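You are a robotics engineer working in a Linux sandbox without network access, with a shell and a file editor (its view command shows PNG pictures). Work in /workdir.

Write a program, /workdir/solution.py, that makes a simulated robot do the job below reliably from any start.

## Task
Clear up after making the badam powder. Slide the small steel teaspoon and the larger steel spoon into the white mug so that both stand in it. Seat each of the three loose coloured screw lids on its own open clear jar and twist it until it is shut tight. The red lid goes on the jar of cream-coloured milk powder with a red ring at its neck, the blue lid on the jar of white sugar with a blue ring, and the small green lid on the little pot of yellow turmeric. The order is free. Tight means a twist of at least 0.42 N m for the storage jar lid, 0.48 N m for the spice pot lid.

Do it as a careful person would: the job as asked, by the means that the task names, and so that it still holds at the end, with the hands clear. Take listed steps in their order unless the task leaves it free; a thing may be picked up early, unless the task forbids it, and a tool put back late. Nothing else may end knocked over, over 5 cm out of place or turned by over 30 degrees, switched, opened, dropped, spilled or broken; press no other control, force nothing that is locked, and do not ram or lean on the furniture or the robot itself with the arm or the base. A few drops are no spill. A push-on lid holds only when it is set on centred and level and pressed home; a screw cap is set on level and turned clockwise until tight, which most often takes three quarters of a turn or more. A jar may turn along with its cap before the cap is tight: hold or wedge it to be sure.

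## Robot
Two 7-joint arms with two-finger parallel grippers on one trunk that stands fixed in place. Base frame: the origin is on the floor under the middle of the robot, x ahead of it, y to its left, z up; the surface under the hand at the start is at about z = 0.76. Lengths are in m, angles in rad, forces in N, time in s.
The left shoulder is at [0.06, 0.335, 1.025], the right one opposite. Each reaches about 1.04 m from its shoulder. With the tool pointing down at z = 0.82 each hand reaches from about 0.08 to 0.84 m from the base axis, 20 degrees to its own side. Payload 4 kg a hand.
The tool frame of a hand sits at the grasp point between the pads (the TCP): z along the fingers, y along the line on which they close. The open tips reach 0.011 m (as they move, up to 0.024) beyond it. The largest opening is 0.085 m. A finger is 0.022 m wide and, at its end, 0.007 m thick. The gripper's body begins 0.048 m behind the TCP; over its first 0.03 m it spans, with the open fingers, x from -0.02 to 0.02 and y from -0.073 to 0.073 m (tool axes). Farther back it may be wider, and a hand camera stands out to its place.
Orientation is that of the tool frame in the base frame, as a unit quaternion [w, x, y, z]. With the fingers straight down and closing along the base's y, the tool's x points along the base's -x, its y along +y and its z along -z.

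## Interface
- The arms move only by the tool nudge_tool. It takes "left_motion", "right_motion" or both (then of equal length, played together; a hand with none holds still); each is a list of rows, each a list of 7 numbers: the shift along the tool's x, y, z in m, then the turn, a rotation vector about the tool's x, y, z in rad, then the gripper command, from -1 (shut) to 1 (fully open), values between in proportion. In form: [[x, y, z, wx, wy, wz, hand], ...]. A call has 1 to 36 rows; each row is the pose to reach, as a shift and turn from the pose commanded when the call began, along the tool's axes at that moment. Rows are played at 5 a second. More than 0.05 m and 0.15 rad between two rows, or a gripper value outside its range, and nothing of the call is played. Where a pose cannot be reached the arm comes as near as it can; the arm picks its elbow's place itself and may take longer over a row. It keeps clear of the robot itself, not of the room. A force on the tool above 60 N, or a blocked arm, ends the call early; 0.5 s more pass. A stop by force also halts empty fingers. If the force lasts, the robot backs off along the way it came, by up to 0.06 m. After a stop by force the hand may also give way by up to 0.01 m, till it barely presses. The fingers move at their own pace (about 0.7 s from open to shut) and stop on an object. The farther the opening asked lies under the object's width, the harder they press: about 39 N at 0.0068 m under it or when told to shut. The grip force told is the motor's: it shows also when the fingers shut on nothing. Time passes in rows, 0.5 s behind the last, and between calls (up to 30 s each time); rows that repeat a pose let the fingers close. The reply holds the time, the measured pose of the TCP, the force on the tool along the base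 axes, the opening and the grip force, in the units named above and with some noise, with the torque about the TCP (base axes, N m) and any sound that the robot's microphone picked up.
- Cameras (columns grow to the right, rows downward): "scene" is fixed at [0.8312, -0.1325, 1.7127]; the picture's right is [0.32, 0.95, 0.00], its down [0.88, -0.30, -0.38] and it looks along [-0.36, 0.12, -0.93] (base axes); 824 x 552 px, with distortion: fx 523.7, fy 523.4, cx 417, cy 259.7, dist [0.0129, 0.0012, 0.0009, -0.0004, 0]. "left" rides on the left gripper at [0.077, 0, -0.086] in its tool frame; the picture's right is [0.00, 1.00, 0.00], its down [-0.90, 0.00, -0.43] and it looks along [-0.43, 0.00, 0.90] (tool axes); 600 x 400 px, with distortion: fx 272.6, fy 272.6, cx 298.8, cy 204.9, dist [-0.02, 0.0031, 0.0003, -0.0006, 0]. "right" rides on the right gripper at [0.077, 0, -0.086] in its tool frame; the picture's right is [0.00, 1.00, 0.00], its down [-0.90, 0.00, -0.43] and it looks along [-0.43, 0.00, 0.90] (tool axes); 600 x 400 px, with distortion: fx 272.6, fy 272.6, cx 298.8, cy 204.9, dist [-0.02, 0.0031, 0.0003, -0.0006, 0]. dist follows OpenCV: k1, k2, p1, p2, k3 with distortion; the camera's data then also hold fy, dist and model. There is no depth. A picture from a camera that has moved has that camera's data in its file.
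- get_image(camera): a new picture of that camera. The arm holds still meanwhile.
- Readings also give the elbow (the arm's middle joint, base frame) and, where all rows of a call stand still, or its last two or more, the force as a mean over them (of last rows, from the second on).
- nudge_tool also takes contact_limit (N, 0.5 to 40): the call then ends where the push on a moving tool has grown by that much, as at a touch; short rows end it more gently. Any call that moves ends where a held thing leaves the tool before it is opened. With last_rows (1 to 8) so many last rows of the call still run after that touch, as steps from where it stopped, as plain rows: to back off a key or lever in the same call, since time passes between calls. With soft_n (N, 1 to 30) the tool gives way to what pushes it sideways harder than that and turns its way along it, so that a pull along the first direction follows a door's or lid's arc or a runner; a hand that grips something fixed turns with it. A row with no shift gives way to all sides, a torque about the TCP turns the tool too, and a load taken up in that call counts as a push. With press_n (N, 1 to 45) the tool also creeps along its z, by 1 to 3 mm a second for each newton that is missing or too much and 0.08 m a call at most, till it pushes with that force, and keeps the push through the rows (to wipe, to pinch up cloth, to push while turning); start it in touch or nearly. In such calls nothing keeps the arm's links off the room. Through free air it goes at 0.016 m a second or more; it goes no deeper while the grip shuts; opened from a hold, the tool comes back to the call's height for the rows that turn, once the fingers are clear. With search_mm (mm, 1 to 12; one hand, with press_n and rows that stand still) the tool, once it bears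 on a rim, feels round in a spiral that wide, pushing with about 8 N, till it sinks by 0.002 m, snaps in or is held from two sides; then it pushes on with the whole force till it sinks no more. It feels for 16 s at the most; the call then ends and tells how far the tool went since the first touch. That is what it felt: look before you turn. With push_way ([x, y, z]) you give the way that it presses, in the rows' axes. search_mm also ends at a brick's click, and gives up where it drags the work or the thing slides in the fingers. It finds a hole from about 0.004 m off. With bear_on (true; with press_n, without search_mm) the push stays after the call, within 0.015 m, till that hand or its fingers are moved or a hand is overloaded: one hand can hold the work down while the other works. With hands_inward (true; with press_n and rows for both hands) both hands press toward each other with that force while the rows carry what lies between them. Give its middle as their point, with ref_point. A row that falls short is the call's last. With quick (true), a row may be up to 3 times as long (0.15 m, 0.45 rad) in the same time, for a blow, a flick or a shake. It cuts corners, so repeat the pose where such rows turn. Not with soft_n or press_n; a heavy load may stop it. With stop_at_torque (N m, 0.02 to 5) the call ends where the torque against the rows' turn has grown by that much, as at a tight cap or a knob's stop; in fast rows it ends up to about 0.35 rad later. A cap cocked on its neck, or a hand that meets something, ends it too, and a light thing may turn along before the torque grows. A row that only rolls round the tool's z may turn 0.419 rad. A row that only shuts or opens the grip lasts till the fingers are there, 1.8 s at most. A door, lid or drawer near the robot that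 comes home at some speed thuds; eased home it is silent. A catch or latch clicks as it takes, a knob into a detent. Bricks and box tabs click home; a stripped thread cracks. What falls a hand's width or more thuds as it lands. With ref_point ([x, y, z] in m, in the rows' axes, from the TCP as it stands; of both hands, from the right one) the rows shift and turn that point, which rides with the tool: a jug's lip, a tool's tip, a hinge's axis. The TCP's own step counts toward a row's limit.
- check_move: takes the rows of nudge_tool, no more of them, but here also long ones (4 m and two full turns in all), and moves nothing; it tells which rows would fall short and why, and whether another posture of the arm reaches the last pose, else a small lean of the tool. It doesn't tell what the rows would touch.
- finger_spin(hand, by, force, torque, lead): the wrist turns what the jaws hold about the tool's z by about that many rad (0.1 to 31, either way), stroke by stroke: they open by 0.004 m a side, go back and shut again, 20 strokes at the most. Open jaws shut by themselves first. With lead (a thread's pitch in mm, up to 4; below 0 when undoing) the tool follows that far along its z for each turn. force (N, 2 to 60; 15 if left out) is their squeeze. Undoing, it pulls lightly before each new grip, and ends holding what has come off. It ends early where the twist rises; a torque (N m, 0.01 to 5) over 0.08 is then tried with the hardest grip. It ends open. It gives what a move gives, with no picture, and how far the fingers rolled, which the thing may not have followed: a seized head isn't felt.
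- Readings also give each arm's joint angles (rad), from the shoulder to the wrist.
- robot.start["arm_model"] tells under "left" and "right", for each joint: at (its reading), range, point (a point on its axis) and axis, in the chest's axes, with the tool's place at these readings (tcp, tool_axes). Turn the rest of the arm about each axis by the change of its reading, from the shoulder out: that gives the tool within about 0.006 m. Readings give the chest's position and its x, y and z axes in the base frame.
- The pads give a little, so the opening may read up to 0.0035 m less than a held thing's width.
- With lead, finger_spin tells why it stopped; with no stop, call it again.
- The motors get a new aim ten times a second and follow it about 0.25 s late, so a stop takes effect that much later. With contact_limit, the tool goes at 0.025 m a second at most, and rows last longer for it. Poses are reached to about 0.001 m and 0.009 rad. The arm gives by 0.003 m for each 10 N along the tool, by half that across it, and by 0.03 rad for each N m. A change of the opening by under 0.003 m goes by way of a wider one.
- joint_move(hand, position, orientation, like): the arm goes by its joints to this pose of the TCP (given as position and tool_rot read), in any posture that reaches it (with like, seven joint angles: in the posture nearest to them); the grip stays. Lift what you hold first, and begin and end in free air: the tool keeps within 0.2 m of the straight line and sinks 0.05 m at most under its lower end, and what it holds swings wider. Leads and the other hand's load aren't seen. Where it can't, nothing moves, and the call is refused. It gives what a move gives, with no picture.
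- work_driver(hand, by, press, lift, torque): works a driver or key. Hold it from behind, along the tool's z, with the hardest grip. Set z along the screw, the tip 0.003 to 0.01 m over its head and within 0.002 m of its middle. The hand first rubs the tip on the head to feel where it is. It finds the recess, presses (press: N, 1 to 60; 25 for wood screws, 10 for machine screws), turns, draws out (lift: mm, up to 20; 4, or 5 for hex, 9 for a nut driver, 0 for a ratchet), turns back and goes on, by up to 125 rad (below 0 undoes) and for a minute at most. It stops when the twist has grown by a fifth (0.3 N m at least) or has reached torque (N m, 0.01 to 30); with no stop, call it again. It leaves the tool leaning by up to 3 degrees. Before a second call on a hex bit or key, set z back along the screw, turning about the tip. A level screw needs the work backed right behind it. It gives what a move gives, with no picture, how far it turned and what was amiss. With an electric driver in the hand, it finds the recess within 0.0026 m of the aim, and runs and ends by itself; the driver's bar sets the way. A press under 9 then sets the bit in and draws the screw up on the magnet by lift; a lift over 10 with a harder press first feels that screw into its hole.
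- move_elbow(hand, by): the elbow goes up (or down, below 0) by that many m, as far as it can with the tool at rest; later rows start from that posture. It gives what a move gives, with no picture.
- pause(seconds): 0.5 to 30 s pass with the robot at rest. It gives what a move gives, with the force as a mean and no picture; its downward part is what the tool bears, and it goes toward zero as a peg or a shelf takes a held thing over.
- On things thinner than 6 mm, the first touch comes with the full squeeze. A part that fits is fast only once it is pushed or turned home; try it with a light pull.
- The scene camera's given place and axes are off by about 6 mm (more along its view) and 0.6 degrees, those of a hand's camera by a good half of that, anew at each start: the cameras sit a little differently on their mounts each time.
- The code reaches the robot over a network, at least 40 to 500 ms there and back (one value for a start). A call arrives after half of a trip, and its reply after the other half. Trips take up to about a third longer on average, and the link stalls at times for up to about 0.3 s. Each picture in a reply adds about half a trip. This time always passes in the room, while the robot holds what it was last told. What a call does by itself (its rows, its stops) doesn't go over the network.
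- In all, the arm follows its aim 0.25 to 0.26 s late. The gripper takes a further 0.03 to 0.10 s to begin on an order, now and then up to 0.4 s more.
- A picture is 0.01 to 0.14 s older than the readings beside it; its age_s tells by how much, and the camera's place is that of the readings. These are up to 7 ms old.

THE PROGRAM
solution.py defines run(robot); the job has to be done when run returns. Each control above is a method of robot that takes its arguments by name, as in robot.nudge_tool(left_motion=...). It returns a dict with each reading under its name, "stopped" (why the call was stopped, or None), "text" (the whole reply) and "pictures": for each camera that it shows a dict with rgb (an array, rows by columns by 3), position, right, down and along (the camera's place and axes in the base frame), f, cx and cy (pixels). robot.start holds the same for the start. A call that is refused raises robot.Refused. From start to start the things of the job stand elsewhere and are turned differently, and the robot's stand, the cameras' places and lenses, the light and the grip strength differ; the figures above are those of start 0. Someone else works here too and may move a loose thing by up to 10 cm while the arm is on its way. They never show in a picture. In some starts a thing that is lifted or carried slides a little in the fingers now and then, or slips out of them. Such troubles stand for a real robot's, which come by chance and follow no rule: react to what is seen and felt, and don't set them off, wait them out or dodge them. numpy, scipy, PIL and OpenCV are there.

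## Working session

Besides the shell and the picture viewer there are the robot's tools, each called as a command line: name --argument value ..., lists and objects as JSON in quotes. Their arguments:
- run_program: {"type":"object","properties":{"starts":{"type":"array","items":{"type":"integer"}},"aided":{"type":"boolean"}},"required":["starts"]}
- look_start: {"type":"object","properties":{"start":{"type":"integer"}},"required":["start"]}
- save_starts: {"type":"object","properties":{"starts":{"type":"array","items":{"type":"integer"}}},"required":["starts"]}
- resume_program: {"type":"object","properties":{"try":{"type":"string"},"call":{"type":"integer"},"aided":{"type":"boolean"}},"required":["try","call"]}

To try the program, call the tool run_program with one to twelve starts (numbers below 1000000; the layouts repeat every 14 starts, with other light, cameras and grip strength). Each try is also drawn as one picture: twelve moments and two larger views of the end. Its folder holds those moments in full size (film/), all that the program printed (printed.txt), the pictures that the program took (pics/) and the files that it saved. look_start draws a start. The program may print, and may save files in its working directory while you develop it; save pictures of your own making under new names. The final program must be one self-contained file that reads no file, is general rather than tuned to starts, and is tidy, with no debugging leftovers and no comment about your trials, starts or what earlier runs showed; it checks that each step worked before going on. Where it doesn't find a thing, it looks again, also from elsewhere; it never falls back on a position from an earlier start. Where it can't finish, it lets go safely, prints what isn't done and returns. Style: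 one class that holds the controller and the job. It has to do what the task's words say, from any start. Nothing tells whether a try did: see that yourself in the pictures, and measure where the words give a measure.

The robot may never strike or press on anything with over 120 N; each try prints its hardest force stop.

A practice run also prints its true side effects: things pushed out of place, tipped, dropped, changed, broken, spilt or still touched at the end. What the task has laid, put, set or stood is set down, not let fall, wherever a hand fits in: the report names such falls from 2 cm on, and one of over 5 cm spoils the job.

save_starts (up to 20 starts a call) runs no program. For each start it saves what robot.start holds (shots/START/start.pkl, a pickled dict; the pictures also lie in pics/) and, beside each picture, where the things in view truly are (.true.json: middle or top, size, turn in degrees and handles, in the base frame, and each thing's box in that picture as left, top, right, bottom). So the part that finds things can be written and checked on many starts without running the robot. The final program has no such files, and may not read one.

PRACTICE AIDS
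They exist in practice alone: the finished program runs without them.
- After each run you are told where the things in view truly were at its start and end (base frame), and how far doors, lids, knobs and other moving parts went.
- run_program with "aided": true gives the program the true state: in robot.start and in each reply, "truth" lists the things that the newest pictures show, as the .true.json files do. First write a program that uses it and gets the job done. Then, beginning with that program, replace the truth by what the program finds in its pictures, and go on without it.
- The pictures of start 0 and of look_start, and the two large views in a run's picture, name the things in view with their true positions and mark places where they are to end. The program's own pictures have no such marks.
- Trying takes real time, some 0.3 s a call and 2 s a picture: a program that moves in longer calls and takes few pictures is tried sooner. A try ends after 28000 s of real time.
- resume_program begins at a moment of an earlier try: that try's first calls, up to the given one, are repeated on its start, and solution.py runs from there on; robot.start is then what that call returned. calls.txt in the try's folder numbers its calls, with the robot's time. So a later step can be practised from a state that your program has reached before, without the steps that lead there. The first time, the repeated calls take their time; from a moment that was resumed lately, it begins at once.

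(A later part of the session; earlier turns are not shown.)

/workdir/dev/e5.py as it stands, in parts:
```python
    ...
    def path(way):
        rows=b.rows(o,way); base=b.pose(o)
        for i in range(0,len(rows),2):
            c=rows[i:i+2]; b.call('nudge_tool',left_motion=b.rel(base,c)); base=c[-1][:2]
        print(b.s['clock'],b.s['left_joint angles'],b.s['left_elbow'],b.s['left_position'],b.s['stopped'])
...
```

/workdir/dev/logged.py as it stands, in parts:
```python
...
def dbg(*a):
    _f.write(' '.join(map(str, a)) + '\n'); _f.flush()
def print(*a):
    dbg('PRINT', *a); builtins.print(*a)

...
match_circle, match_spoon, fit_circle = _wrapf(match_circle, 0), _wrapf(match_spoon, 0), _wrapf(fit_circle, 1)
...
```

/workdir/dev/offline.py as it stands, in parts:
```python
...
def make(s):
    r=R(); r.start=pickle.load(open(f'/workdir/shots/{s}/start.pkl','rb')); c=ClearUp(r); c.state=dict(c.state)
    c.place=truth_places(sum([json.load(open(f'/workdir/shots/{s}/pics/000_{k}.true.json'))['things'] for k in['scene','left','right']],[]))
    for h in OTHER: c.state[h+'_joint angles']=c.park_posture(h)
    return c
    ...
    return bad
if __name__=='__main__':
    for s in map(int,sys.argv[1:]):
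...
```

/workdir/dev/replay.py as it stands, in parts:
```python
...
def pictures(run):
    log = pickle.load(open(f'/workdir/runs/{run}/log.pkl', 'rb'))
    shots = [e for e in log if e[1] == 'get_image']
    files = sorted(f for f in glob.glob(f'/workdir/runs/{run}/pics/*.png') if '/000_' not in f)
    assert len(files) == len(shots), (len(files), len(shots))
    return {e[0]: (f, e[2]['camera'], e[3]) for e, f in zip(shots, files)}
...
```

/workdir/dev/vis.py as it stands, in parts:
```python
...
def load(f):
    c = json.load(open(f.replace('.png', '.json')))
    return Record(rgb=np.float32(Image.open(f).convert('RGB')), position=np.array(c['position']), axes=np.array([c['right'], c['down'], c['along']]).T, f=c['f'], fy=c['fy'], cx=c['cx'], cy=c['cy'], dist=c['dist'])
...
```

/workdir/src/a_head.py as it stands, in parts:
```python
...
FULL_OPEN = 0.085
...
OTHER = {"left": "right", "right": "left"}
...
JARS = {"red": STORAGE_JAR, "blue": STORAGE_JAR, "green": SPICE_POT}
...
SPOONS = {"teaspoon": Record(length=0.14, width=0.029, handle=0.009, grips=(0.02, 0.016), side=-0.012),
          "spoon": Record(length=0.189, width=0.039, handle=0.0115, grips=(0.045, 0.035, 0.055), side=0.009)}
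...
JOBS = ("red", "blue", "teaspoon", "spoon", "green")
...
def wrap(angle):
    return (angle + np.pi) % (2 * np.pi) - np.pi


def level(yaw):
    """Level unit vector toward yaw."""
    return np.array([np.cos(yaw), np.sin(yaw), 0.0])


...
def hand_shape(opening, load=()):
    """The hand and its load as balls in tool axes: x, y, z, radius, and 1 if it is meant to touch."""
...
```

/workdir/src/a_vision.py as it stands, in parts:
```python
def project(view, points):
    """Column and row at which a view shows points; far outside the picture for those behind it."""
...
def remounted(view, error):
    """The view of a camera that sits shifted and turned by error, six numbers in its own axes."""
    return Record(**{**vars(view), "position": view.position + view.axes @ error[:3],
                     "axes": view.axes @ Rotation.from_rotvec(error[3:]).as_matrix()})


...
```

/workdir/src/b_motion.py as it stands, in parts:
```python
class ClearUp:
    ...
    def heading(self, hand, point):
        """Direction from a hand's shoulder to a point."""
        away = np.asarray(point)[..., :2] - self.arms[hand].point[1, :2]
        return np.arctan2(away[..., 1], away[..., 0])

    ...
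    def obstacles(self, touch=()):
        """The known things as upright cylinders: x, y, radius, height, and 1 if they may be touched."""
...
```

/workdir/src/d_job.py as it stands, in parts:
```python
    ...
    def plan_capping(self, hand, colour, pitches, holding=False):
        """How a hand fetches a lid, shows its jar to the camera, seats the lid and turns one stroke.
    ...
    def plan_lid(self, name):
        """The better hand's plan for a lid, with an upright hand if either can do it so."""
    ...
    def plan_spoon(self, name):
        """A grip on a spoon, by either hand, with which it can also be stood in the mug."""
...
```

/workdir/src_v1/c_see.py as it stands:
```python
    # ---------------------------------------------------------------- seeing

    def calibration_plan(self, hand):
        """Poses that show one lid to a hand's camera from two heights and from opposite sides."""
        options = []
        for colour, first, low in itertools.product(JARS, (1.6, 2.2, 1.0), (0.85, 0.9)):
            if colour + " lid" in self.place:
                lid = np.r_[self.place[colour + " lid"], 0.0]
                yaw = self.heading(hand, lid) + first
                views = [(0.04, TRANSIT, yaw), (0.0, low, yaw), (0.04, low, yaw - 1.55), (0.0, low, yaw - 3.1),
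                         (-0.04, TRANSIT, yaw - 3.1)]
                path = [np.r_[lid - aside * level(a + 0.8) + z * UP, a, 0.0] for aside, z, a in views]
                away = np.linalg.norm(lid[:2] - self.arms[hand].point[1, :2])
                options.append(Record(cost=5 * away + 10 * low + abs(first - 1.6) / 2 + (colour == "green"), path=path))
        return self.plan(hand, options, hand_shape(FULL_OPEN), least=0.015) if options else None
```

View /tmp/m.png

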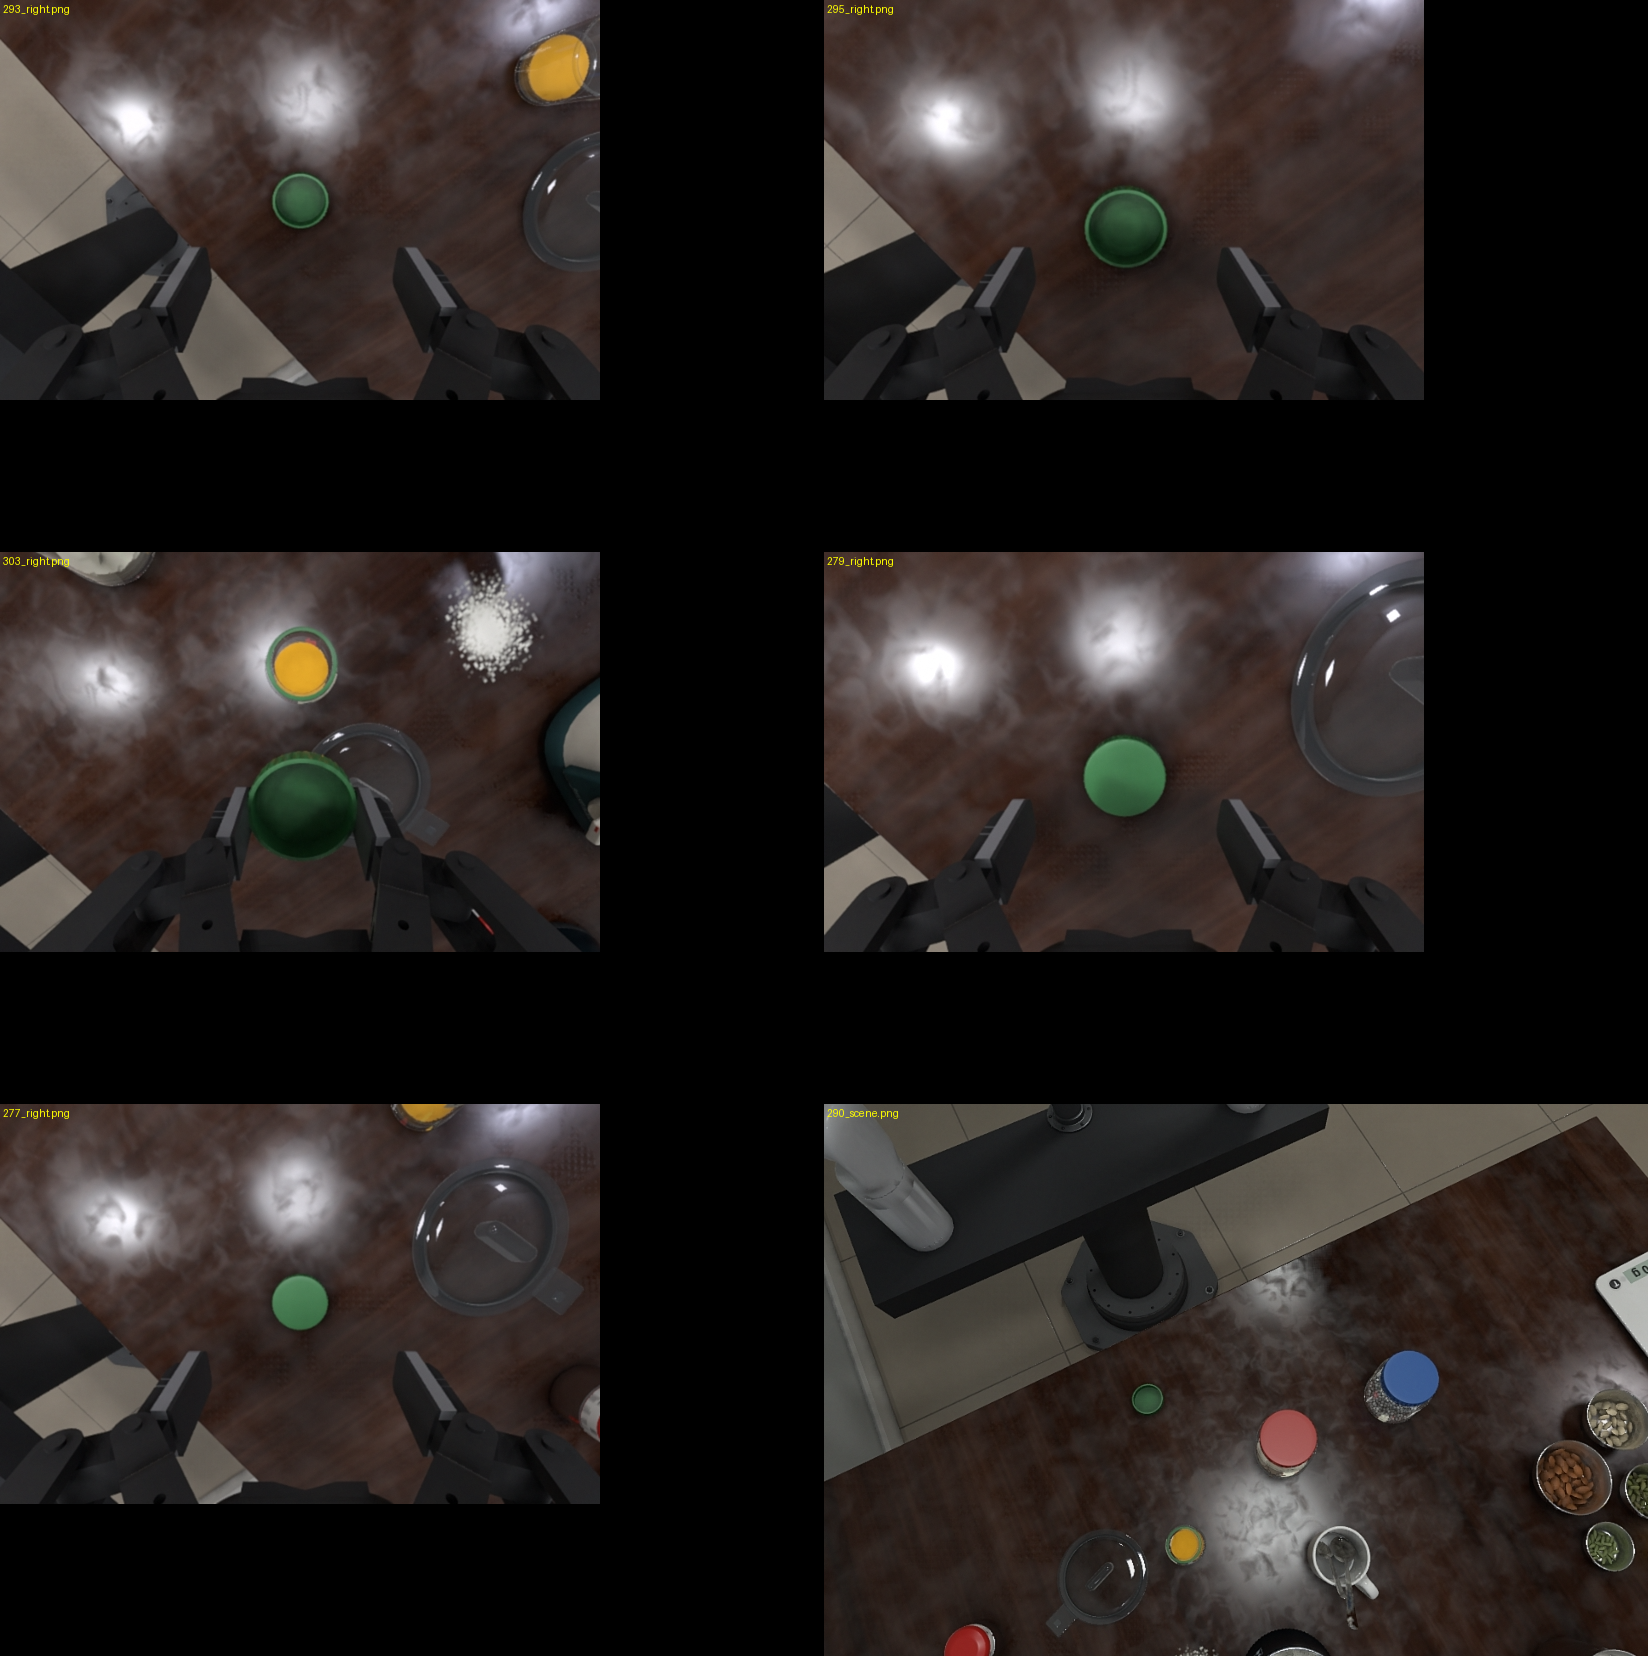

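```bash
cd /workdir && cat > dev/moves.py <<'E'
import sys,glob,pickle,re,numpy as np
for d in sorted(glob.glob('runs/%s*'%sys.argv[1])):
    last={}; out=[]
    for l in open(d+'/dbg.txt'):
        m=re.match(r'\[(\d+)\] [\d.]+ (\w+) (\w) p=\[([^\]]*)\].* g=([\d.]+)',l)
        if l.startswith('==='): last={}
        if not m: continue
        p=np.array(m.group(4).split(),float)
        for n,c,y,t in re.findall(r'\| ([a-z ]+) \[([^\]]*)\] y(-?[\d.]+) t(\d+)',l):
            c=np.array(c.split(','),float)
            if n in last and np.linalg.norm(c[:2]-last[n][0][:2])>0.02 and abs(c[2]-last[n][0][2])<0.003 and (c[2]<0.83):
                out.append(f'[{m.group(1)}] {n} moved {((c-last[n][0])[:2]*100).round(1)} to {c[:2]} hand {last[n][1].round(2)}->{p.round(2)} {m.group(2)}')
            if n in last and last[n][0][2]-c[2]>0.03 and 'left the tool' in l or n in last and last[n][0][2]-c[2]>0.03 and c[2]<0.78 and p[2]>0.9:
                out.append(f'[{m.group(1)}] {n} DROP from {last[n][0]} to {c} t{t}')
            last[n]=(c,p)
    print(d[5:], *out, sep='\n    ' if out else '')
E
python3 dev/moves.py 022; python3 dev/moves.py 023; python3 - <<'E'
import pickle,numpy as np
for s in range(20):
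    d=pickle.load(open(f'/workdir/shots/{s}/start.pkl','rb')); print(s,d['chest position'],d['chest axes'][0],d['arm_model']['left']['point'][1], d['pictures']['scene']['position'])
E
```

```text
022_start1
022_start10
022_start11
022_start12
    [181] teaspoon moved [-8.8 -1.1] to [0.464 0.048] hand [0.55 0.01 0.89]->[0.55 0.01 0.8 ] nudge
022_start13
    [37] red lid moved [2.2 1.3] to [ 0.522 -0.157] hand [ 0.5  -0.17  0.77]->[ 0.5  -0.17  0.92] nudge
    [120] teaspoon DROP from [ 0.429 -0.018  0.994] to [ 0.457 -0.002  0.768] t176
022_start14
    [180] teaspoon moved [-2.7  1.7] to [0.566 0.   ] hand [0.58 0.03 0.79]->[0.55 0.05 0.79] nudge
022_start2
022_start5
022_start6
    [234] spoon DROP from [0.384 0.276 0.993] to [0.519 0.219 0.769] t4
    [350] spoon moved [3.  0.4] to [0.549 0.223] hand [0.54 0.17 0.78]->[0.54 0.17 0.79] nudge
    [355] spoon moved [-3.6 -0.1] to [0.514 0.222] hand [0.54 0.17 0.79]->[0.5  0.17 0.79] nudge
022_start7
022_start8
022_start9
023_start100
023_start101
    [186] spoon moved [ 8.4 -4.8] to [0.44 0.32] hand [0.35 0.42 0.89]->[0.35 0.41 0.8 ] nudge
023_start102
023_start103
    [187] spoon moved [-3.1 -5.8] to [0.483 0.124] hand [0.56 0.18 0.89]->[0.56 0.18 0.81] nudge
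023_start104
    [136] teaspoon moved [-0.7  4.2] to [0.407 0.064] hand [ 0.44 -0.02  1.01]->[ 0.44 -0.02  0.95] nudge
    [189] spoon moved [ 9.4 -2.1] to [0.477 0.255] hand [0.37 0.23 0.89]->[0.38 0.23 0.8 ] nudge
023_start105
023_start106
023_start107
023_start108
    [157] teaspoon moved [-4.7 -2.9] to [0.469 0.013] hand [0.47 0.05 0.89]->[0.47 0.06 0.8 ] nudge
023_start109
023_start110
    [172] teaspoon moved [-0.3 -5. ] to [0.549 0.009] hand [0.56 0.01 0.89]->[0.55 0.01 0.8 ] nudge
    [246] green lid moved [-5.2 11.4] to [ 0.548 -0.106] hand [ 0.6  -0.22  0.78]->[ 0.6  -0.22  0.93] nudge
    [324] green lid DROP from [ 0.807 -0.116  0.913] to [ 0.444 -0.098  0.767] t0
023_start111
0 [0.0001, -0.0001, 1.0247] [1.0, -0.0002, 0.0] [0.0597, 0.3354, 0.0] [ 0.8312 -0.1325  1.7127]
1 [0.0, 0.0001, 1.0249] [1.0, -0.0002, 0.0] [0.0594, 0.3353, 0.0] [0.6603 0.3043 1.7348]
2 [0.0, 0.0, 1.0248] [1.0, -0.0002, 0.0] [0.0606, 0.3353, 0.0] [ 0.5384 -0.2506  1.7783]
3 [0.0, -0.0, 1.0247] [1.0, -0.0002, 0.0] [0.0564, 0.334, 0.0] [ 0.5718 -0.1021  1.811 ]
4 [-0.0001, 0.0001, 1.0249] [1.0, -0.0002, 0.0] [0.0578, 0.3349, 0.0] [0.8875 0.1398 1.7277]
5 [0.0001, 0.0, 1.0248] [1.0, -0.0002, 0.0] [0.0586, 0.3352, 0.0] [ 0.8549 -0.0064  1.7827]
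6 [0.0002, -0.0, 1.0248] [1.0, 0.0, 0.0] [0.0585, 0.3352, 0.0] [ 0.6077 -0.0745  1.842 ]
7 [0.0002, 0.0001, 1.0247] [1.0, -0.0002, 0.0] [0.0578, 0.3349, 0.0] [ 0.687  -0.1143  1.774 ]
8 [0.0002, -0.0001, 1.0249] [1.0, 0.0, 0.0] [0.0589, 0.3353, 0.0] [ 0.7311 -0.2175  1.7292]
9 [0.0001, -0.0001, 1.0249] [1.0, -0.0002, 0.0] [0.0587, 0.3352, 0.0] [ 0.6287 -0.0512  1.7662]
10 [-0.0001, 0.0002, 1.0248] [1.0, -0.0002, 0.0] [0.0586, 0.3352, 0.0] [0.7091 0.0422 1.7888]
11 [0.0, 0.0, 1.0249] [1.0, 0.0, 0.0] [0.0569, 0.3344, 0.0] [0.4533 0.1295 1.7452]
12 [0.0, -0.0001, 1.0248] [1.0, -0.0002, 0.0] [0.0599, 0.3354, 0.0] [0.7258 0.3809 1.7028]
13 [-0.0, -0.0002, 1.0247] [1.0, 0.0, 0.0] [0.0582, 0.3351, 0.0] [ 0.8637 -0.0097  2.1849]
14 [-0.0, 0.0, 1.0247] [1.0, 0.0, 0.0] [0.06, 0.3354, 0.0] [0.8163 0.0077 1.7309]
15 [-0.0, -0.0001, 1.025] [1.0, -0.0002, 0.0] [0.0592, 0.3353, 0.0] [ 0.6708 -0.1181  1.7527]
16 [0.0002, -0.0001, 1.0248] [1.0, -0.0002, 0.0] [0.0607, 0.3353, 0.0] [ 0.5862 -0.1726  1.7848]
17 [-0.0001, -0.0001, 1.0249] [1.0, -0.0002, 0.0] [0.0593, 0.3353, 0.0] [0.8519 0.1049 1.7693]
18 [0.0001, -0.0, 1.0248] [1.0, -0.0002, 0.0] [0.0597, 0.3354, 0.0] [0.747  0.0253 1.794 ]
19 [0.0001, -0.0, 1.0248] [1.0, -0.0002, 0.0] [0.0605, 0.3353, 0.0] [ 0.6761 -0.2463  1.7713]
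```

```bash
cd /workdir && cat dev/replay.py | head -40; ls runs/023_start108/pics | head -8; cat runs/023_start108/pics/210_left.json | head -40; nproc
```

```text
"""Helpers: load the pictures of a run with the log's truth and mounts."""
exec(open('/workdir/dev/vis.py').read())
import glob
def pictures(run):
    log = pickle.load(open(f'/workdir/runs/{run}/log.pkl', 'rb'))
    shots = [e for e in log if e[1] == 'get_image']
    files = sorted(f for f in glob.glob(f'/workdir/runs/{run}/pics/*.png') if '/000_' not in f)
    assert len(files) == len(shots), (len(files), len(shots))
    return {e[0]: (f, e[2]['camera'], e[3]) for e, f in zip(shots, files)}
def overlay(view, circ, middle, axes, span, scale=2):
    img = cv2.resize(np.uint8(view.rgb), None, fx=scale, fy=scale, interpolation=cv2.INTER_CUBIC)
    o = trace(view, circ, middle, axes, span)
    pts = view.position + o[:, :3] @ view.axes.T
    m = misfit(view, o, circ.radius, middle, axes)
    for (u, v), e in zip(np.array(project(view, pts)).T, m):
        cv2.circle(img, (int((u + .5) * scale), int((v + .5) * scale)), 2, (255, 255, 0) if abs(e) < 0.001 else (0, 255, 255), -1)
    return img, m
000_left.json
000_left.png
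000_right.json
000_right.png
000_scene.json
000_scene.png
005_scene.json
005_scene.png
{"position": [0.3492, 0.0561, 0.9785], "right": [0.3335, 0.9427, 0.0003], "down": [0.8534, -0.302, 0.425], "along": [0.4008, -0.1414, -0.9052], "f": 272.6, "cx": 298.8, "cy": 204.9, "fy": 272.6, "dist": [-0.02, 0.0031, 0.0003, -0.0006, 0], "model": "radial", "age_s": 0.041}2
```

```bash
cd /workdir && cat dev/vis.py | head -30; cat > dev/spoonreg.py <<'E'
exec(open('/workdir/dev/replay.py').read())
import re
def mask(v):
    rgb=v.rgb.copy()
    cam=Record(**{**vars(v),'position':np.array([0.077,0,-0.086]),'axes':np.array([[0,1,0],[-0.9,0,-0.43],[-0.43,0,0.9]]).T})
    b=hand_shape(FULL_OPEN)[:20]
    for side in (-1,1):
        bb=b[b[:,1]*side>0]
        pts=(bb[:,None,:3]+bb[:,None,3:4]*1.2*np.r_[np.eye(3),-np.eye(3)]).reshape(-1,3)
        cv2.fillConvexPoly(rgb,cv2.convexHull(np.int32(np.transpose(project(cam,pts)))),(np.nan,)*3)
    return Record(**{**vars(v),'rgb':rgb})
yaws=np.arange(90)*np.pi/45
for run in sys.argv[1:]:
    P=pictures(run); txt=open(f'/workdir/runs/{run}/dbg.txt').read()
    for n,name in re.findall(r'\[(\d+)\] picture (?:left|right)\n +spot (teaspoon|spoon) 0.13',txt):
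        f,cam,e=P[int(n)]; v=remounted(load(f),e['mount']); t=e['true'].get(name)
        if not t: continue
        tp=np.array(t['centre'][:2]); other=e['true'].get('spoon' if name=='teaspoon' else 'teaspoon'); 
        taken=[tp]+([np.array(other['centre'][:2])] if other else [])
        out=[]
        for vv in (v,mask(v)):
            a=match_spoon(vv,SPOONS[name].length,tp,0.01,0.002,np.radians(t['yaw'])+np.linspace(-.07,.07,3))[0]
            b=match_spoon(vv,SPOONS[name].length,e['place'][name],0.13,0.002,yaws,taken)[0]
            out+=[a,b]
        print(run,n,name,'tilt',t['tilt'],'dist',np.round(np.linalg.norm(tp-e['place'][name][:2]),2),np.round(out,2),flush=True)
    cv2.imwrite('/tmp/m.png',np.uint8(np.nan_to_num(mask(v).rgb,nan=200))[...,::-1])
E
grep -n "^def " dev/vis.py
```

```text
import sys, json, pickle, time
exec(open('/workdir/src/a_head.py').read()); exec(open('/workdir/src/a_vision.py').read())
from PIL import Image
np.set_printoptions(precision=4, suppress=True, linewidth=200)
def load(f):
    c = json.load(open(f.replace('.png', '.json')))
    return Record(rgb=np.float32(Image.open(f).convert('RGB')), position=np.array(c['position']), axes=np.array([c['right'], c['down'], c['along']]).T, f=c['f'], fy=c['fy'], cx=c['cx'], cy=c['cy'], dist=c['dist'])
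def truth(n):
    out = {}; T = []
    for cam in ('scene', 'left', 'right'):
        T += json.load(open(f'/workdir/shots/{n}/pics/000_{cam}.true.json'))['things']
    for t in T:
        nm = {'spice pot': 'green jar', 'spice pot lid': 'green lid', 'spoon': 'spoon', 'teaspoon': 'teaspoon'}.get(t['name'])
        if t['name'] == 'storage jar': nm = 'red jar' if t['centre'][1] < 0.1 else 'blue jar'
        if t['name'] == 'storage jar lid': nm = 'red lid' if t['centre'][1] < 0.1 else 'blue lid'
        if nm and 'centre' in t: out[nm] = np.r_[t['centre'][:2], np.radians(t['yaw'])]
        if t['name'] == 'mug' and 'top' in t: out['mug'] = np.r_[t['top'][:2], 0]
    return out
def circle(name):
    if name == 'mug': return Record(kind='rim', colour='white', radius=0.0372, height=MUG.rim)
    c, k = name.split(); j = JARS[c]
    return Record(kind='disc', colour=c, radius=j.lid_radius, height=LID_HEIGHT) if k == 'lid' else Record(kind='ring', colour=c, radius=j.ring_radius, height=j.ring)
5:def load(f):
8:def truth(n):
19:def circle(name):
```

```bash
cd /workdir && (timeout 550 python3 dev/spoonreg.py 023_start108 023_start101 023_start103 023_start105 023_start107 023_start111 > /tmp/a.txt 2>&1 &  timeout 550 python3 dev/spoonreg.py 023_start100 023_start102 023_start104 023_start106 023_start109 022_start6 022_start13 > /tmp/b.txt 2>&1; wait); cat /tmp/a.txt /tmp/b.txt
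```

```text
023_start108 153 teaspoon tilt 0 dist 0.0 [0.46 0.32 0.46 0.32]
023_start108 155 teaspoon tilt 0 dist 0.0 [0.43 0.33 0.43 0.25]
023_start108 169 teaspoon tilt 18 dist 0.06 [0.58 0.28 0.58 0.2 ]
023_start108 174 teaspoon tilt 18 dist 0.0 [0.5  0.33 0.5  0.33]
023_start108 176 teaspoon tilt 18 dist 0.0 [0.41 0.39 0.41 0.24]
023_start108 181 teaspoon tilt 18 dist 0.16 [0.2  0.23 0.02 0.23]
023_start101 155 teaspoon tilt 0 dist 0.0 [0.63 0.39 0.63 0.39]
023_start101 157 teaspoon tilt 0 dist 0.0 [0.59 0.31 0.59 0.31]
023_start101 182 spoon tilt 0 dist 0.0 [0.57 0.23 0.57 0.23]
023_start101 184 spoon tilt 0 dist 0.0 [0.55 0.28 0.55 0.27]
023_start101 198 spoon tilt 17 dist 0.09 [0.56 0.24 0.56 0.24]
023_start101 203 spoon tilt 17 dist 0.0 [0.56 0.27 0.56 0.23]
023_start101 205 spoon tilt 17 dist 0.0 [0.5  0.25 0.5  0.22]
023_start103 156 teaspoon tilt 0 dist 0.0 [0.68 0.3  0.68 0.3 ]
023_start103 158 teaspoon tilt 0 dist 0.0 [0.69 0.39 0.69 0.39]
023_start103 183 spoon tilt 0 dist 0.0 [0.51 0.27 0.51 0.25]
023_start103 185 spoon tilt 0 dist 0.0 [0.56 0.33 0.48 0.25]
023_start103 200 spoon tilt 17 dist 0.1 [0.59 0.25 0.59 0.23]
023_start103 205 spoon tilt 17 dist 0.0 [0.62 0.34 0.62 0.34]
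023_start103 207 spoon tilt 17 dist 0.0 [0.6  0.33 0.6  0.29]
023_start105 154 teaspoon tilt 0 dist 0.0 [0.63 0.3  0.63 0.3 ]
023_start105 156 teaspoon tilt 0 dist 0.0 [0.65 0.33 0.65 0.3 ]
023_start105 179 spoon tilt 0 dist 0.0 [0.57 0.24 0.57 0.24]
023_start105 181 spoon tilt 0 dist 0.0 [0.55 0.25 0.55 0.25]
023_start107 164 teaspoon tilt 0 dist 0.0 [0.66 0.3  0.66 0.3 ]
023_start107 166 teaspoon tilt 0 dist 0.0 [0.68 0.32 0.68 0.25]
023_start107 189 spoon tilt 0 dist 0.0 [0.52 0.24 0.52 0.24]
023_start107 191 spoon tilt 0 dist 0.0 [0.45 0.22 0.45 0.21]
023_start111 150 teaspoon tilt 0 dist 0.0 [0.62 0.28 0.62 0.26]
023_start111 152 teaspoon tilt 0 dist 0.0 [0.65 0.28 0.65 0.23]
023_start111 175 spoon tilt 0 dist 0.0 [0.63 0.31 0.63 0.31]
023_start111 177 spoon tilt 0 dist 0.0 [0.62 0.29 0.62 0.26]
023_start100 156 teaspoon tilt 0 dist 0.0 [0.53 0.29 0.53 0.29]
023_start100 158 teaspoon tilt 0 dist 0.0 [0.51 0.31 0.51 0.29]
023_start100 181 spoon tilt 0 dist 0.0 [0.44 0.3  0.44 0.3 ]
023_start100 183 spoon tilt 0 dist 0.0 [0.46 0.27 0.46 0.24]
023_start102 185 teaspoon tilt 0 dist 0.0 [0.58 0.31 0.58 0.31]
023_start102 187 teaspoon tilt 0 dist 0.0 [0.65 0.32 0.65 0.32]
023_start102 211 spoon tilt 0 dist 0.0 [0.61 0.23 0.61 0.23]
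023_start102 213 spoon tilt 0 dist 0.0 [0.57 0.26 0.57 0.26]
023_start104 137 teaspoon tilt 18 dist 0.04 [0.68 0.33 0.68 0.33]
023_start104 142 teaspoon tilt 18 dist 0.0 [0.6  0.32 0.6  0.32]
023_start104 144 teaspoon tilt 18 dist 0.0 [0.6  0.38 0.6  0.38]
023_start104 185 spoon tilt 0 dist 0.0 [0.51 0.27 0.51 0.27]
023_start104 187 spoon tilt 0 dist 0.0 [0.48 0.27 0.48 0.26]
023_start104 201 spoon tilt 14 dist 0.1 [0.45 0.26 0.39 0.26]
023_start104 206 spoon tilt 14 dist 0.0 [0.4  0.24 0.4  0.24]
023_start104 208 spoon tilt 14 dist 0.0 [0.38 0.24 0.38 0.19]
023_start106 159 teaspoon tilt 0 dist 0.0 [0.65 0.32 0.65 0.32]
023_start106 161 teaspoon tilt 0 dist 0.0 [0.64 0.28 0.64 0.27]
023_start106 185 spoon tilt 0 dist 0.0 [0.64 0.23 0.64 0.2 ]
023_start106 187 spoon tilt 0 dist 0.0 [0.63 0.28 0.63 0.28]
023_start106 258 spoon tilt 0 dist 0.0 [0.66 0.22 0.66 0.19]
023_start106 260 spoon tilt 0 dist 0.0 [0.63 0.27 0.63 0.22]
023_start109 159 teaspoon tilt 0 dist 0.0 [0.5  0.26 0.5  0.26]
023_start109 161 teaspoon tilt 0 dist 0.0 [0.6  0.33 0.6  0.28]
023_start109 184 spoon tilt 0 dist 0.0 [0.52 0.27 0.52 0.27]
023_start109 186 spoon tilt 0 dist 0.0 [0.54 0.3  0.54 0.25]
022_start6 193 teaspoon tilt 0 dist 0.0 [0.67 0.37 0.67 0.37]
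022_start6 195 teaspoon tilt 0 dist 0.0 [0.64 0.32 0.64 0.32]
022_start6 219 spoon tilt 0 dist 0.0 [0.51 0.26 0.51 0.26]
022_start6 221 spoon tilt 0 dist 0.0 [0.5  0.26 0.5  0.26]
022_start6 343 spoon tilt 4 dist 0.0 [0.44 0.29 0.44 0.23]
022_start6 345 spoon tilt 4 dist 0.0 [0.44 0.32 0.44 0.26]
022_start6 358 spoon tilt 17 dist 0.0 [0.31 0.32 0.31 0.29]
022_start6 365 spoon tilt 17 dist 0.0 [0.39 0.25 0.39 0.23]
022_start6 367 spoon tilt 17 dist 0.0 [0.29 0.25 0.29 0.2 ]
022_start6 374 spoon tilt 17 dist 0.0 [0.41 0.26 0.41 0.22]
022_start6 376 spoon tilt 17 dist 0.0 [0.34 0.28 0.34 0.22]
022_start13 107 teaspoon tilt 0 dist 0.0 [0.65 0.35 0.65 0.35]
022_start13 109 teaspoon tilt 0 dist 0.0 [0.65 0.3  0.65 0.3 ]
022_start13 126 spoon tilt 0 dist 0.0 [0.65 0.31 0.65 0.31]
022_start13 128 spoon tilt 0 dist 0.0 [0.6  0.26 0.6  0.23]
022_start13 272 teaspoon tilt 176 dist 0.0 [0.53 0.26 0.53 0.26]
022_start13 274 teaspoon tilt 176 dist 0.0 [0.48 0.39 0.48 0.33]
022_start13 293 teaspoon tilt 176 dist 0.0 [0.52 0.24 0.52 0.24]
022_start13 295 teaspoon tilt 176 dist 0.0 [0.5  0.32 0.5  0.3 ]
```

View /tmp/m.png

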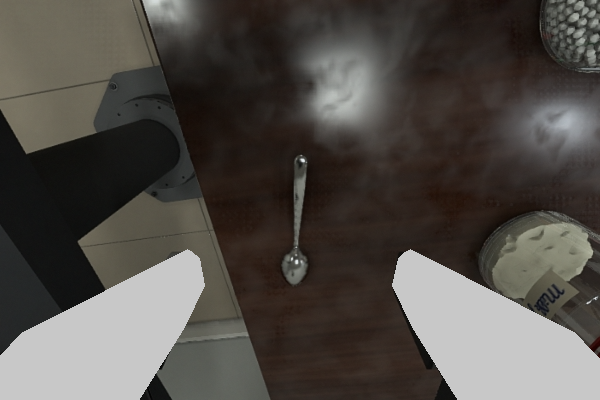

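```bash
cd /workdir && cp -r src src_bak2 && cat > dev/displace.py <<'E'
exec(open('/workdir/dev/offline.py').read().split("if __name__")[0])
rng=np.random.default_rng(int(sys.argv[1])); names=sys.argv[3].split(',')
def free(c,name):
    mine={name:c.place[name]}; P=c.place; c.place=mine; a=c.obstacles()[1:]; c.place={k:v for k,v in P.items() if k!=name}; b=c.obstacles()[1:]; c.place=P
    b=np.r_[b,[[0.715,-0.33,0.06,0,0]]]
    return (cdist(a[:,:2],b[:,:2])-a[:,2:3]-b[:,2]).min()>0.005 and P[name][0]>0.38
t0=time.time()
while time.time()-t0<float(sys.argv[2]):
    s=int(rng.integers(14)); c=make(s); name=names[rng.integers(len(names))].replace('_',' ')
    a=rng.uniform(0,6.28); d=rng.uniform(0.04,0.10)
    c.place[name]=c.place[name].copy(); c.place[name][:2]+=d*level(a)[:2]
    if not free(c,name): continue
    job=name.split()[0]
    def ok(job): return c.plan_lid(job+' lid') if job in JARS else c.plan_spoon(job if job!='mug' else 'spoon')
    p=ok(job); late=None
    if not p:
        for j in JOBS:
            if j!=job and not (job=='mug' and j=='spoon'):
                c.done.add(j); c.place.pop(j+' lid' if j in JARS else j); c.capped.add(j)
        late=ok(job)
    q=p or late
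    print(s,name,c.place[name].round(3),'ok' if p else 'LATE' if late else 'NOPLAN', q and (q.hand,getattr(q,'pitch',None),getattr(q,'lean',None),round(q.gap,3)),flush=True)
E
(python3 dev/displace.py 1 280 red_lid,blue_lid,green_lid,spoon,teaspoon > /tmp/a.txt 2>&1 & python3 dev/displace.py 2 280 red_jar,blue_jar,green_jar,mug > /tmp/b.txt 2>&1; wait); for f in a b; do wc -l /tmp/$f.txt; grep -v " ok " /tmp/$f.txt; done; awk '{print $2,$3}' /tmp/a.txt /tmp/b.txt | sed 's/ \[.*//' | sort | uniq -c
```

```text
201 /tmp/a.txt
12 teaspoon [ 0.492 -0.006  1.553] LATE ('left', None, 0.0, np.float64(0.04))
0 green lid [ 0.516 -0.328] LATE ('right', 0.0, None, np.float64(0.044))
0 green lid [ 0.53  -0.315] LATE ('right', 0.0, None, np.float64(0.044))
4 teaspoon [ 0.505 -0.034  2.321] LATE ('left', None, 0.0, np.float64(0.007))
0 green lid [ 0.574 -0.345] LATE ('right', 0.0, None, np.float64(0.044))
0 green lid [ 0.585 -0.308] LATE ('right', 0.0, None, np.float64(0.032))
8 teaspoon [ 0.5    0.242 -3.054] NOPLAN None
143 /tmp/b.txt
3 green jar [ 0.665 -0.166] NOPLAN None
3 green jar [ 0.59  -0.105] LATE ('right', 0.0, None, np.float64(0.005))
2 green jar [ 0.755 -0.203] NOPLAN None
12 green jar [ 0.84  -0.172] NOPLAN None
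9 green jar [ 0.755 -0.179] NOPLAN None
0 green jar [ 0.66  -0.098] NOPLAN None
11 green jar [ 0.633 -0.094] NOPLAN None
12 green jar [ 0.841 -0.103] NOPLAN None
5 green jar [ 0.803 -0.151] NOPLAN None
     36 blue jar
     48 blue lid
     36 green jar
     45 green lid
     30 mug
     41 red jar
     43 red lid
     34 spoon
     31 teaspoon
```

```bash
cd /workdir && cat > dev/why.py <<'E'
exec(open('/workdir/dev/offline.py').read().split("if __name__")[0])
for s,p in [(3,(0.665,-0.166)),(2,(0.755,-0.203)),(12,(0.84,-0.172)),(9,(0.755,-0.179)),(0,(0.66,-0.098)),(11,(0.633,-0.094)),(5,(0.803,-0.151))]:
    c=make(s); o=c.place['green jar']; c.place['green jar']=np.array(p)
    for j in JOBS[:-1]:
        c.done.add(j); c.place.pop(j+' lid' if j in JARS else j); c.capped.add(j)
    print(s,'pot',o,'->',p,'red',c.place['red jar'],'lid',c.place['green lid'],'mug',c.place['mug'])
    ph=c.plan_hold
    for hand in OTHER:
        for pitches in ((0.0,), (0.1, 0.2), (0.3, 0.4, 0.5)):
            got=[]
            def spy(colour,cap):
                r=ph(colour,cap); got.append((cap.pitch,cap.sweep,round(cap.gap,3),bool(r))); return r
            c.plan_hold=spy; c.plan_capping(hand,'green',pitches); print('   ',hand,pitches,got)
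for s in range(14):
    c=make(s)
    for j in JOBS[:-1]:
        c.done.add(j); c.place.pop(j+' lid' if j in JARS else j); c.capped.add(j)
    p=c.plan_lid('green lid'); print(s,c.place['green jar'],'red',c.place['red jar'],p.hand,p.pitch,p.sweep,round(p.gap,3),round(p.hold.gap,3),round(wrap(p.hold.path[-1][3]-c.heading(p.hold.hand,p.hold.path[-1])),2))
E
python3 dev/why.py
```

```text
3 pot [ 0.586 -0.149] -> (0.665, -0.166) red [0.62 0.  ] lid [ 0.5  -0.27] mug [0.862 0.039]
    left (0.0,) []
    left (0.1, 0.2) []
    left (0.3, 0.4, 0.5) [(0.4, 1.3, np.float64(0.044), False)]
    right (0.0,) [(0.0, 2.7, np.float64(0.044), False)]
    right (0.1, 0.2) [(0.1, 2.7, np.float64(0.044), False)]
    right (0.3, 0.4, 0.5) [(0.3, 2.7, np.float64(0.045), False)]
2 pot [ 0.676 -0.224] -> (0.755, -0.203) red [ 0.62 -0.05] lid [ 0.5  -0.32] mug [ 0.88  -0.057]
    left (0.0,) []
    left (0.1, 0.2) []
    left (0.3, 0.4, 0.5) []
    right (0.0,) [(0.0, 2.7, np.float64(0.023), False)]
    right (0.1, 0.2) [(0.1, 1.8, np.float64(0.037), False)]
    right (0.3, 0.4, 0.5) [(0.3, 2.7, np.float64(0.033), False)]
12 pot [ 0.784 -0.147] -> (0.84, -0.172) red [0.72 0.05] lid [ 0.6  -0.22] mug [0.899 0.042]
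    left (0.0,) []
    left (0.1, 0.2) []
    left (0.3, 0.4, 0.5) []
    right (0.0,) []
    right (0.1, 0.2) []
    right (0.3, 0.4, 0.5) [(0.4, 1.3, np.float64(0.044), False)]
9 pot [ 0.725 -0.226] -> (0.755, -0.179) red [ 0.67 -0.05] lid [ 0.55 -0.32] mug [0.809 0.028]
    left (0.0,) []
    left (0.1, 0.2) []
    left (0.3, 0.4, 0.5) []
    right (0.0,) []
    right (0.1, 0.2) [(0.1, 1.8, np.float64(0.039), False)]
    right (0.3, 0.4, 0.5) [(0.3, 1.8, np.float64(0.036), False)]
0 pot [ 0.645 -0.185] -> (0.66, -0.098) red [0.67 0.  ] lid [ 0.55 -0.27] mug [0.878 0.071]
    left (0.0,) []
    left (0.1, 0.2) []
    left (0.3, 0.4, 0.5) []
    right (0.0,) []
    right (0.1, 0.2) []
    right (0.3, 0.4, 0.5) [(0.4, 1.3, np.float64(0.006), False)]
11 pot [ 0.678 -0.183] -> (0.633, -0.094) red [0.62 0.  ] lid [ 0.5  -0.27] mug [0.735 0.179]
    left (0.0,) []
    left (0.1, 0.2) []
    left (0.3, 0.4, 0.5) []
    right (0.0,) []
    right (0.1, 0.2) []
    right (0.3, 0.4, 0.5) []
5 pot [ 0.738 -0.188] -> (0.803, -0.151) red [0.67 0.  ] lid [ 0.55 -0.27] mug [0.93  0.022]
    left (0.0,) []
    left (0.1, 0.2) []
    left (0.3, 0.4, 0.5) []
    right (0.0,) []
    right (0.1, 0.2) []
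    right (0.3, 0.4, 0.5) [(0.3, 1.3, np.float64(0.045), False)]
0 [ 0.645 -0.185] red [0.67 0.  ] right 0.0 2.7 0.044 0.006 0.0
1 [ 0.689 -0.115] red [0.72 0.05] right 0.0 2.7 0.044 0.006 0.0
2 [ 0.676 -0.224] red [ 0.62 -0.05] right 0.0 2.7 0.044 0.006 0.26
3 [ 0.586 -0.149] red [0.62 0.  ] right 0.0 2.7 0.039 0.006 0.0
4 [ 0.604 -0.156] red [0.67 0.  ] right 0.0 2.7 0.028 0.006 0.0
5 [ 0.738 -0.188] red [0.67 0.  ] right 0.0 2.7 0.044 0.006 0.16
6 [ 0.558 -0.171] red [0.62 0.  ] right 0.0 2.7 0.027 0.006 0.0
7 [ 0.662 -0.135] red [0.67 0.05] right 0.0 2.7 0.044 0.006 0.0
8 [ 0.559 -0.173] red [0.62 0.  ] right 0.0 2.7 0.027 0.006 0.0
9 [ 0.725 -0.226] red [ 0.67 -0.05] right 0.0 2.7 0.044 0.006 0.26
10 [ 0.723 -0.146] red [0.67 0.05] right 0.0 2.7 0.044 0.006 0.0
11 [ 0.678 -0.183] red [0.62 0.  ] right 0.0 2.7 0.044 0.006 0.16
12 [ 0.784 -0.147] red [0.72 0.05] right 0.2 1.3 0.045 0.006 0.0
13 [ 0.745 -0.233] red [ 0.67 -0.05] right 0.0 2.7 0.044 0.006 0.26
```

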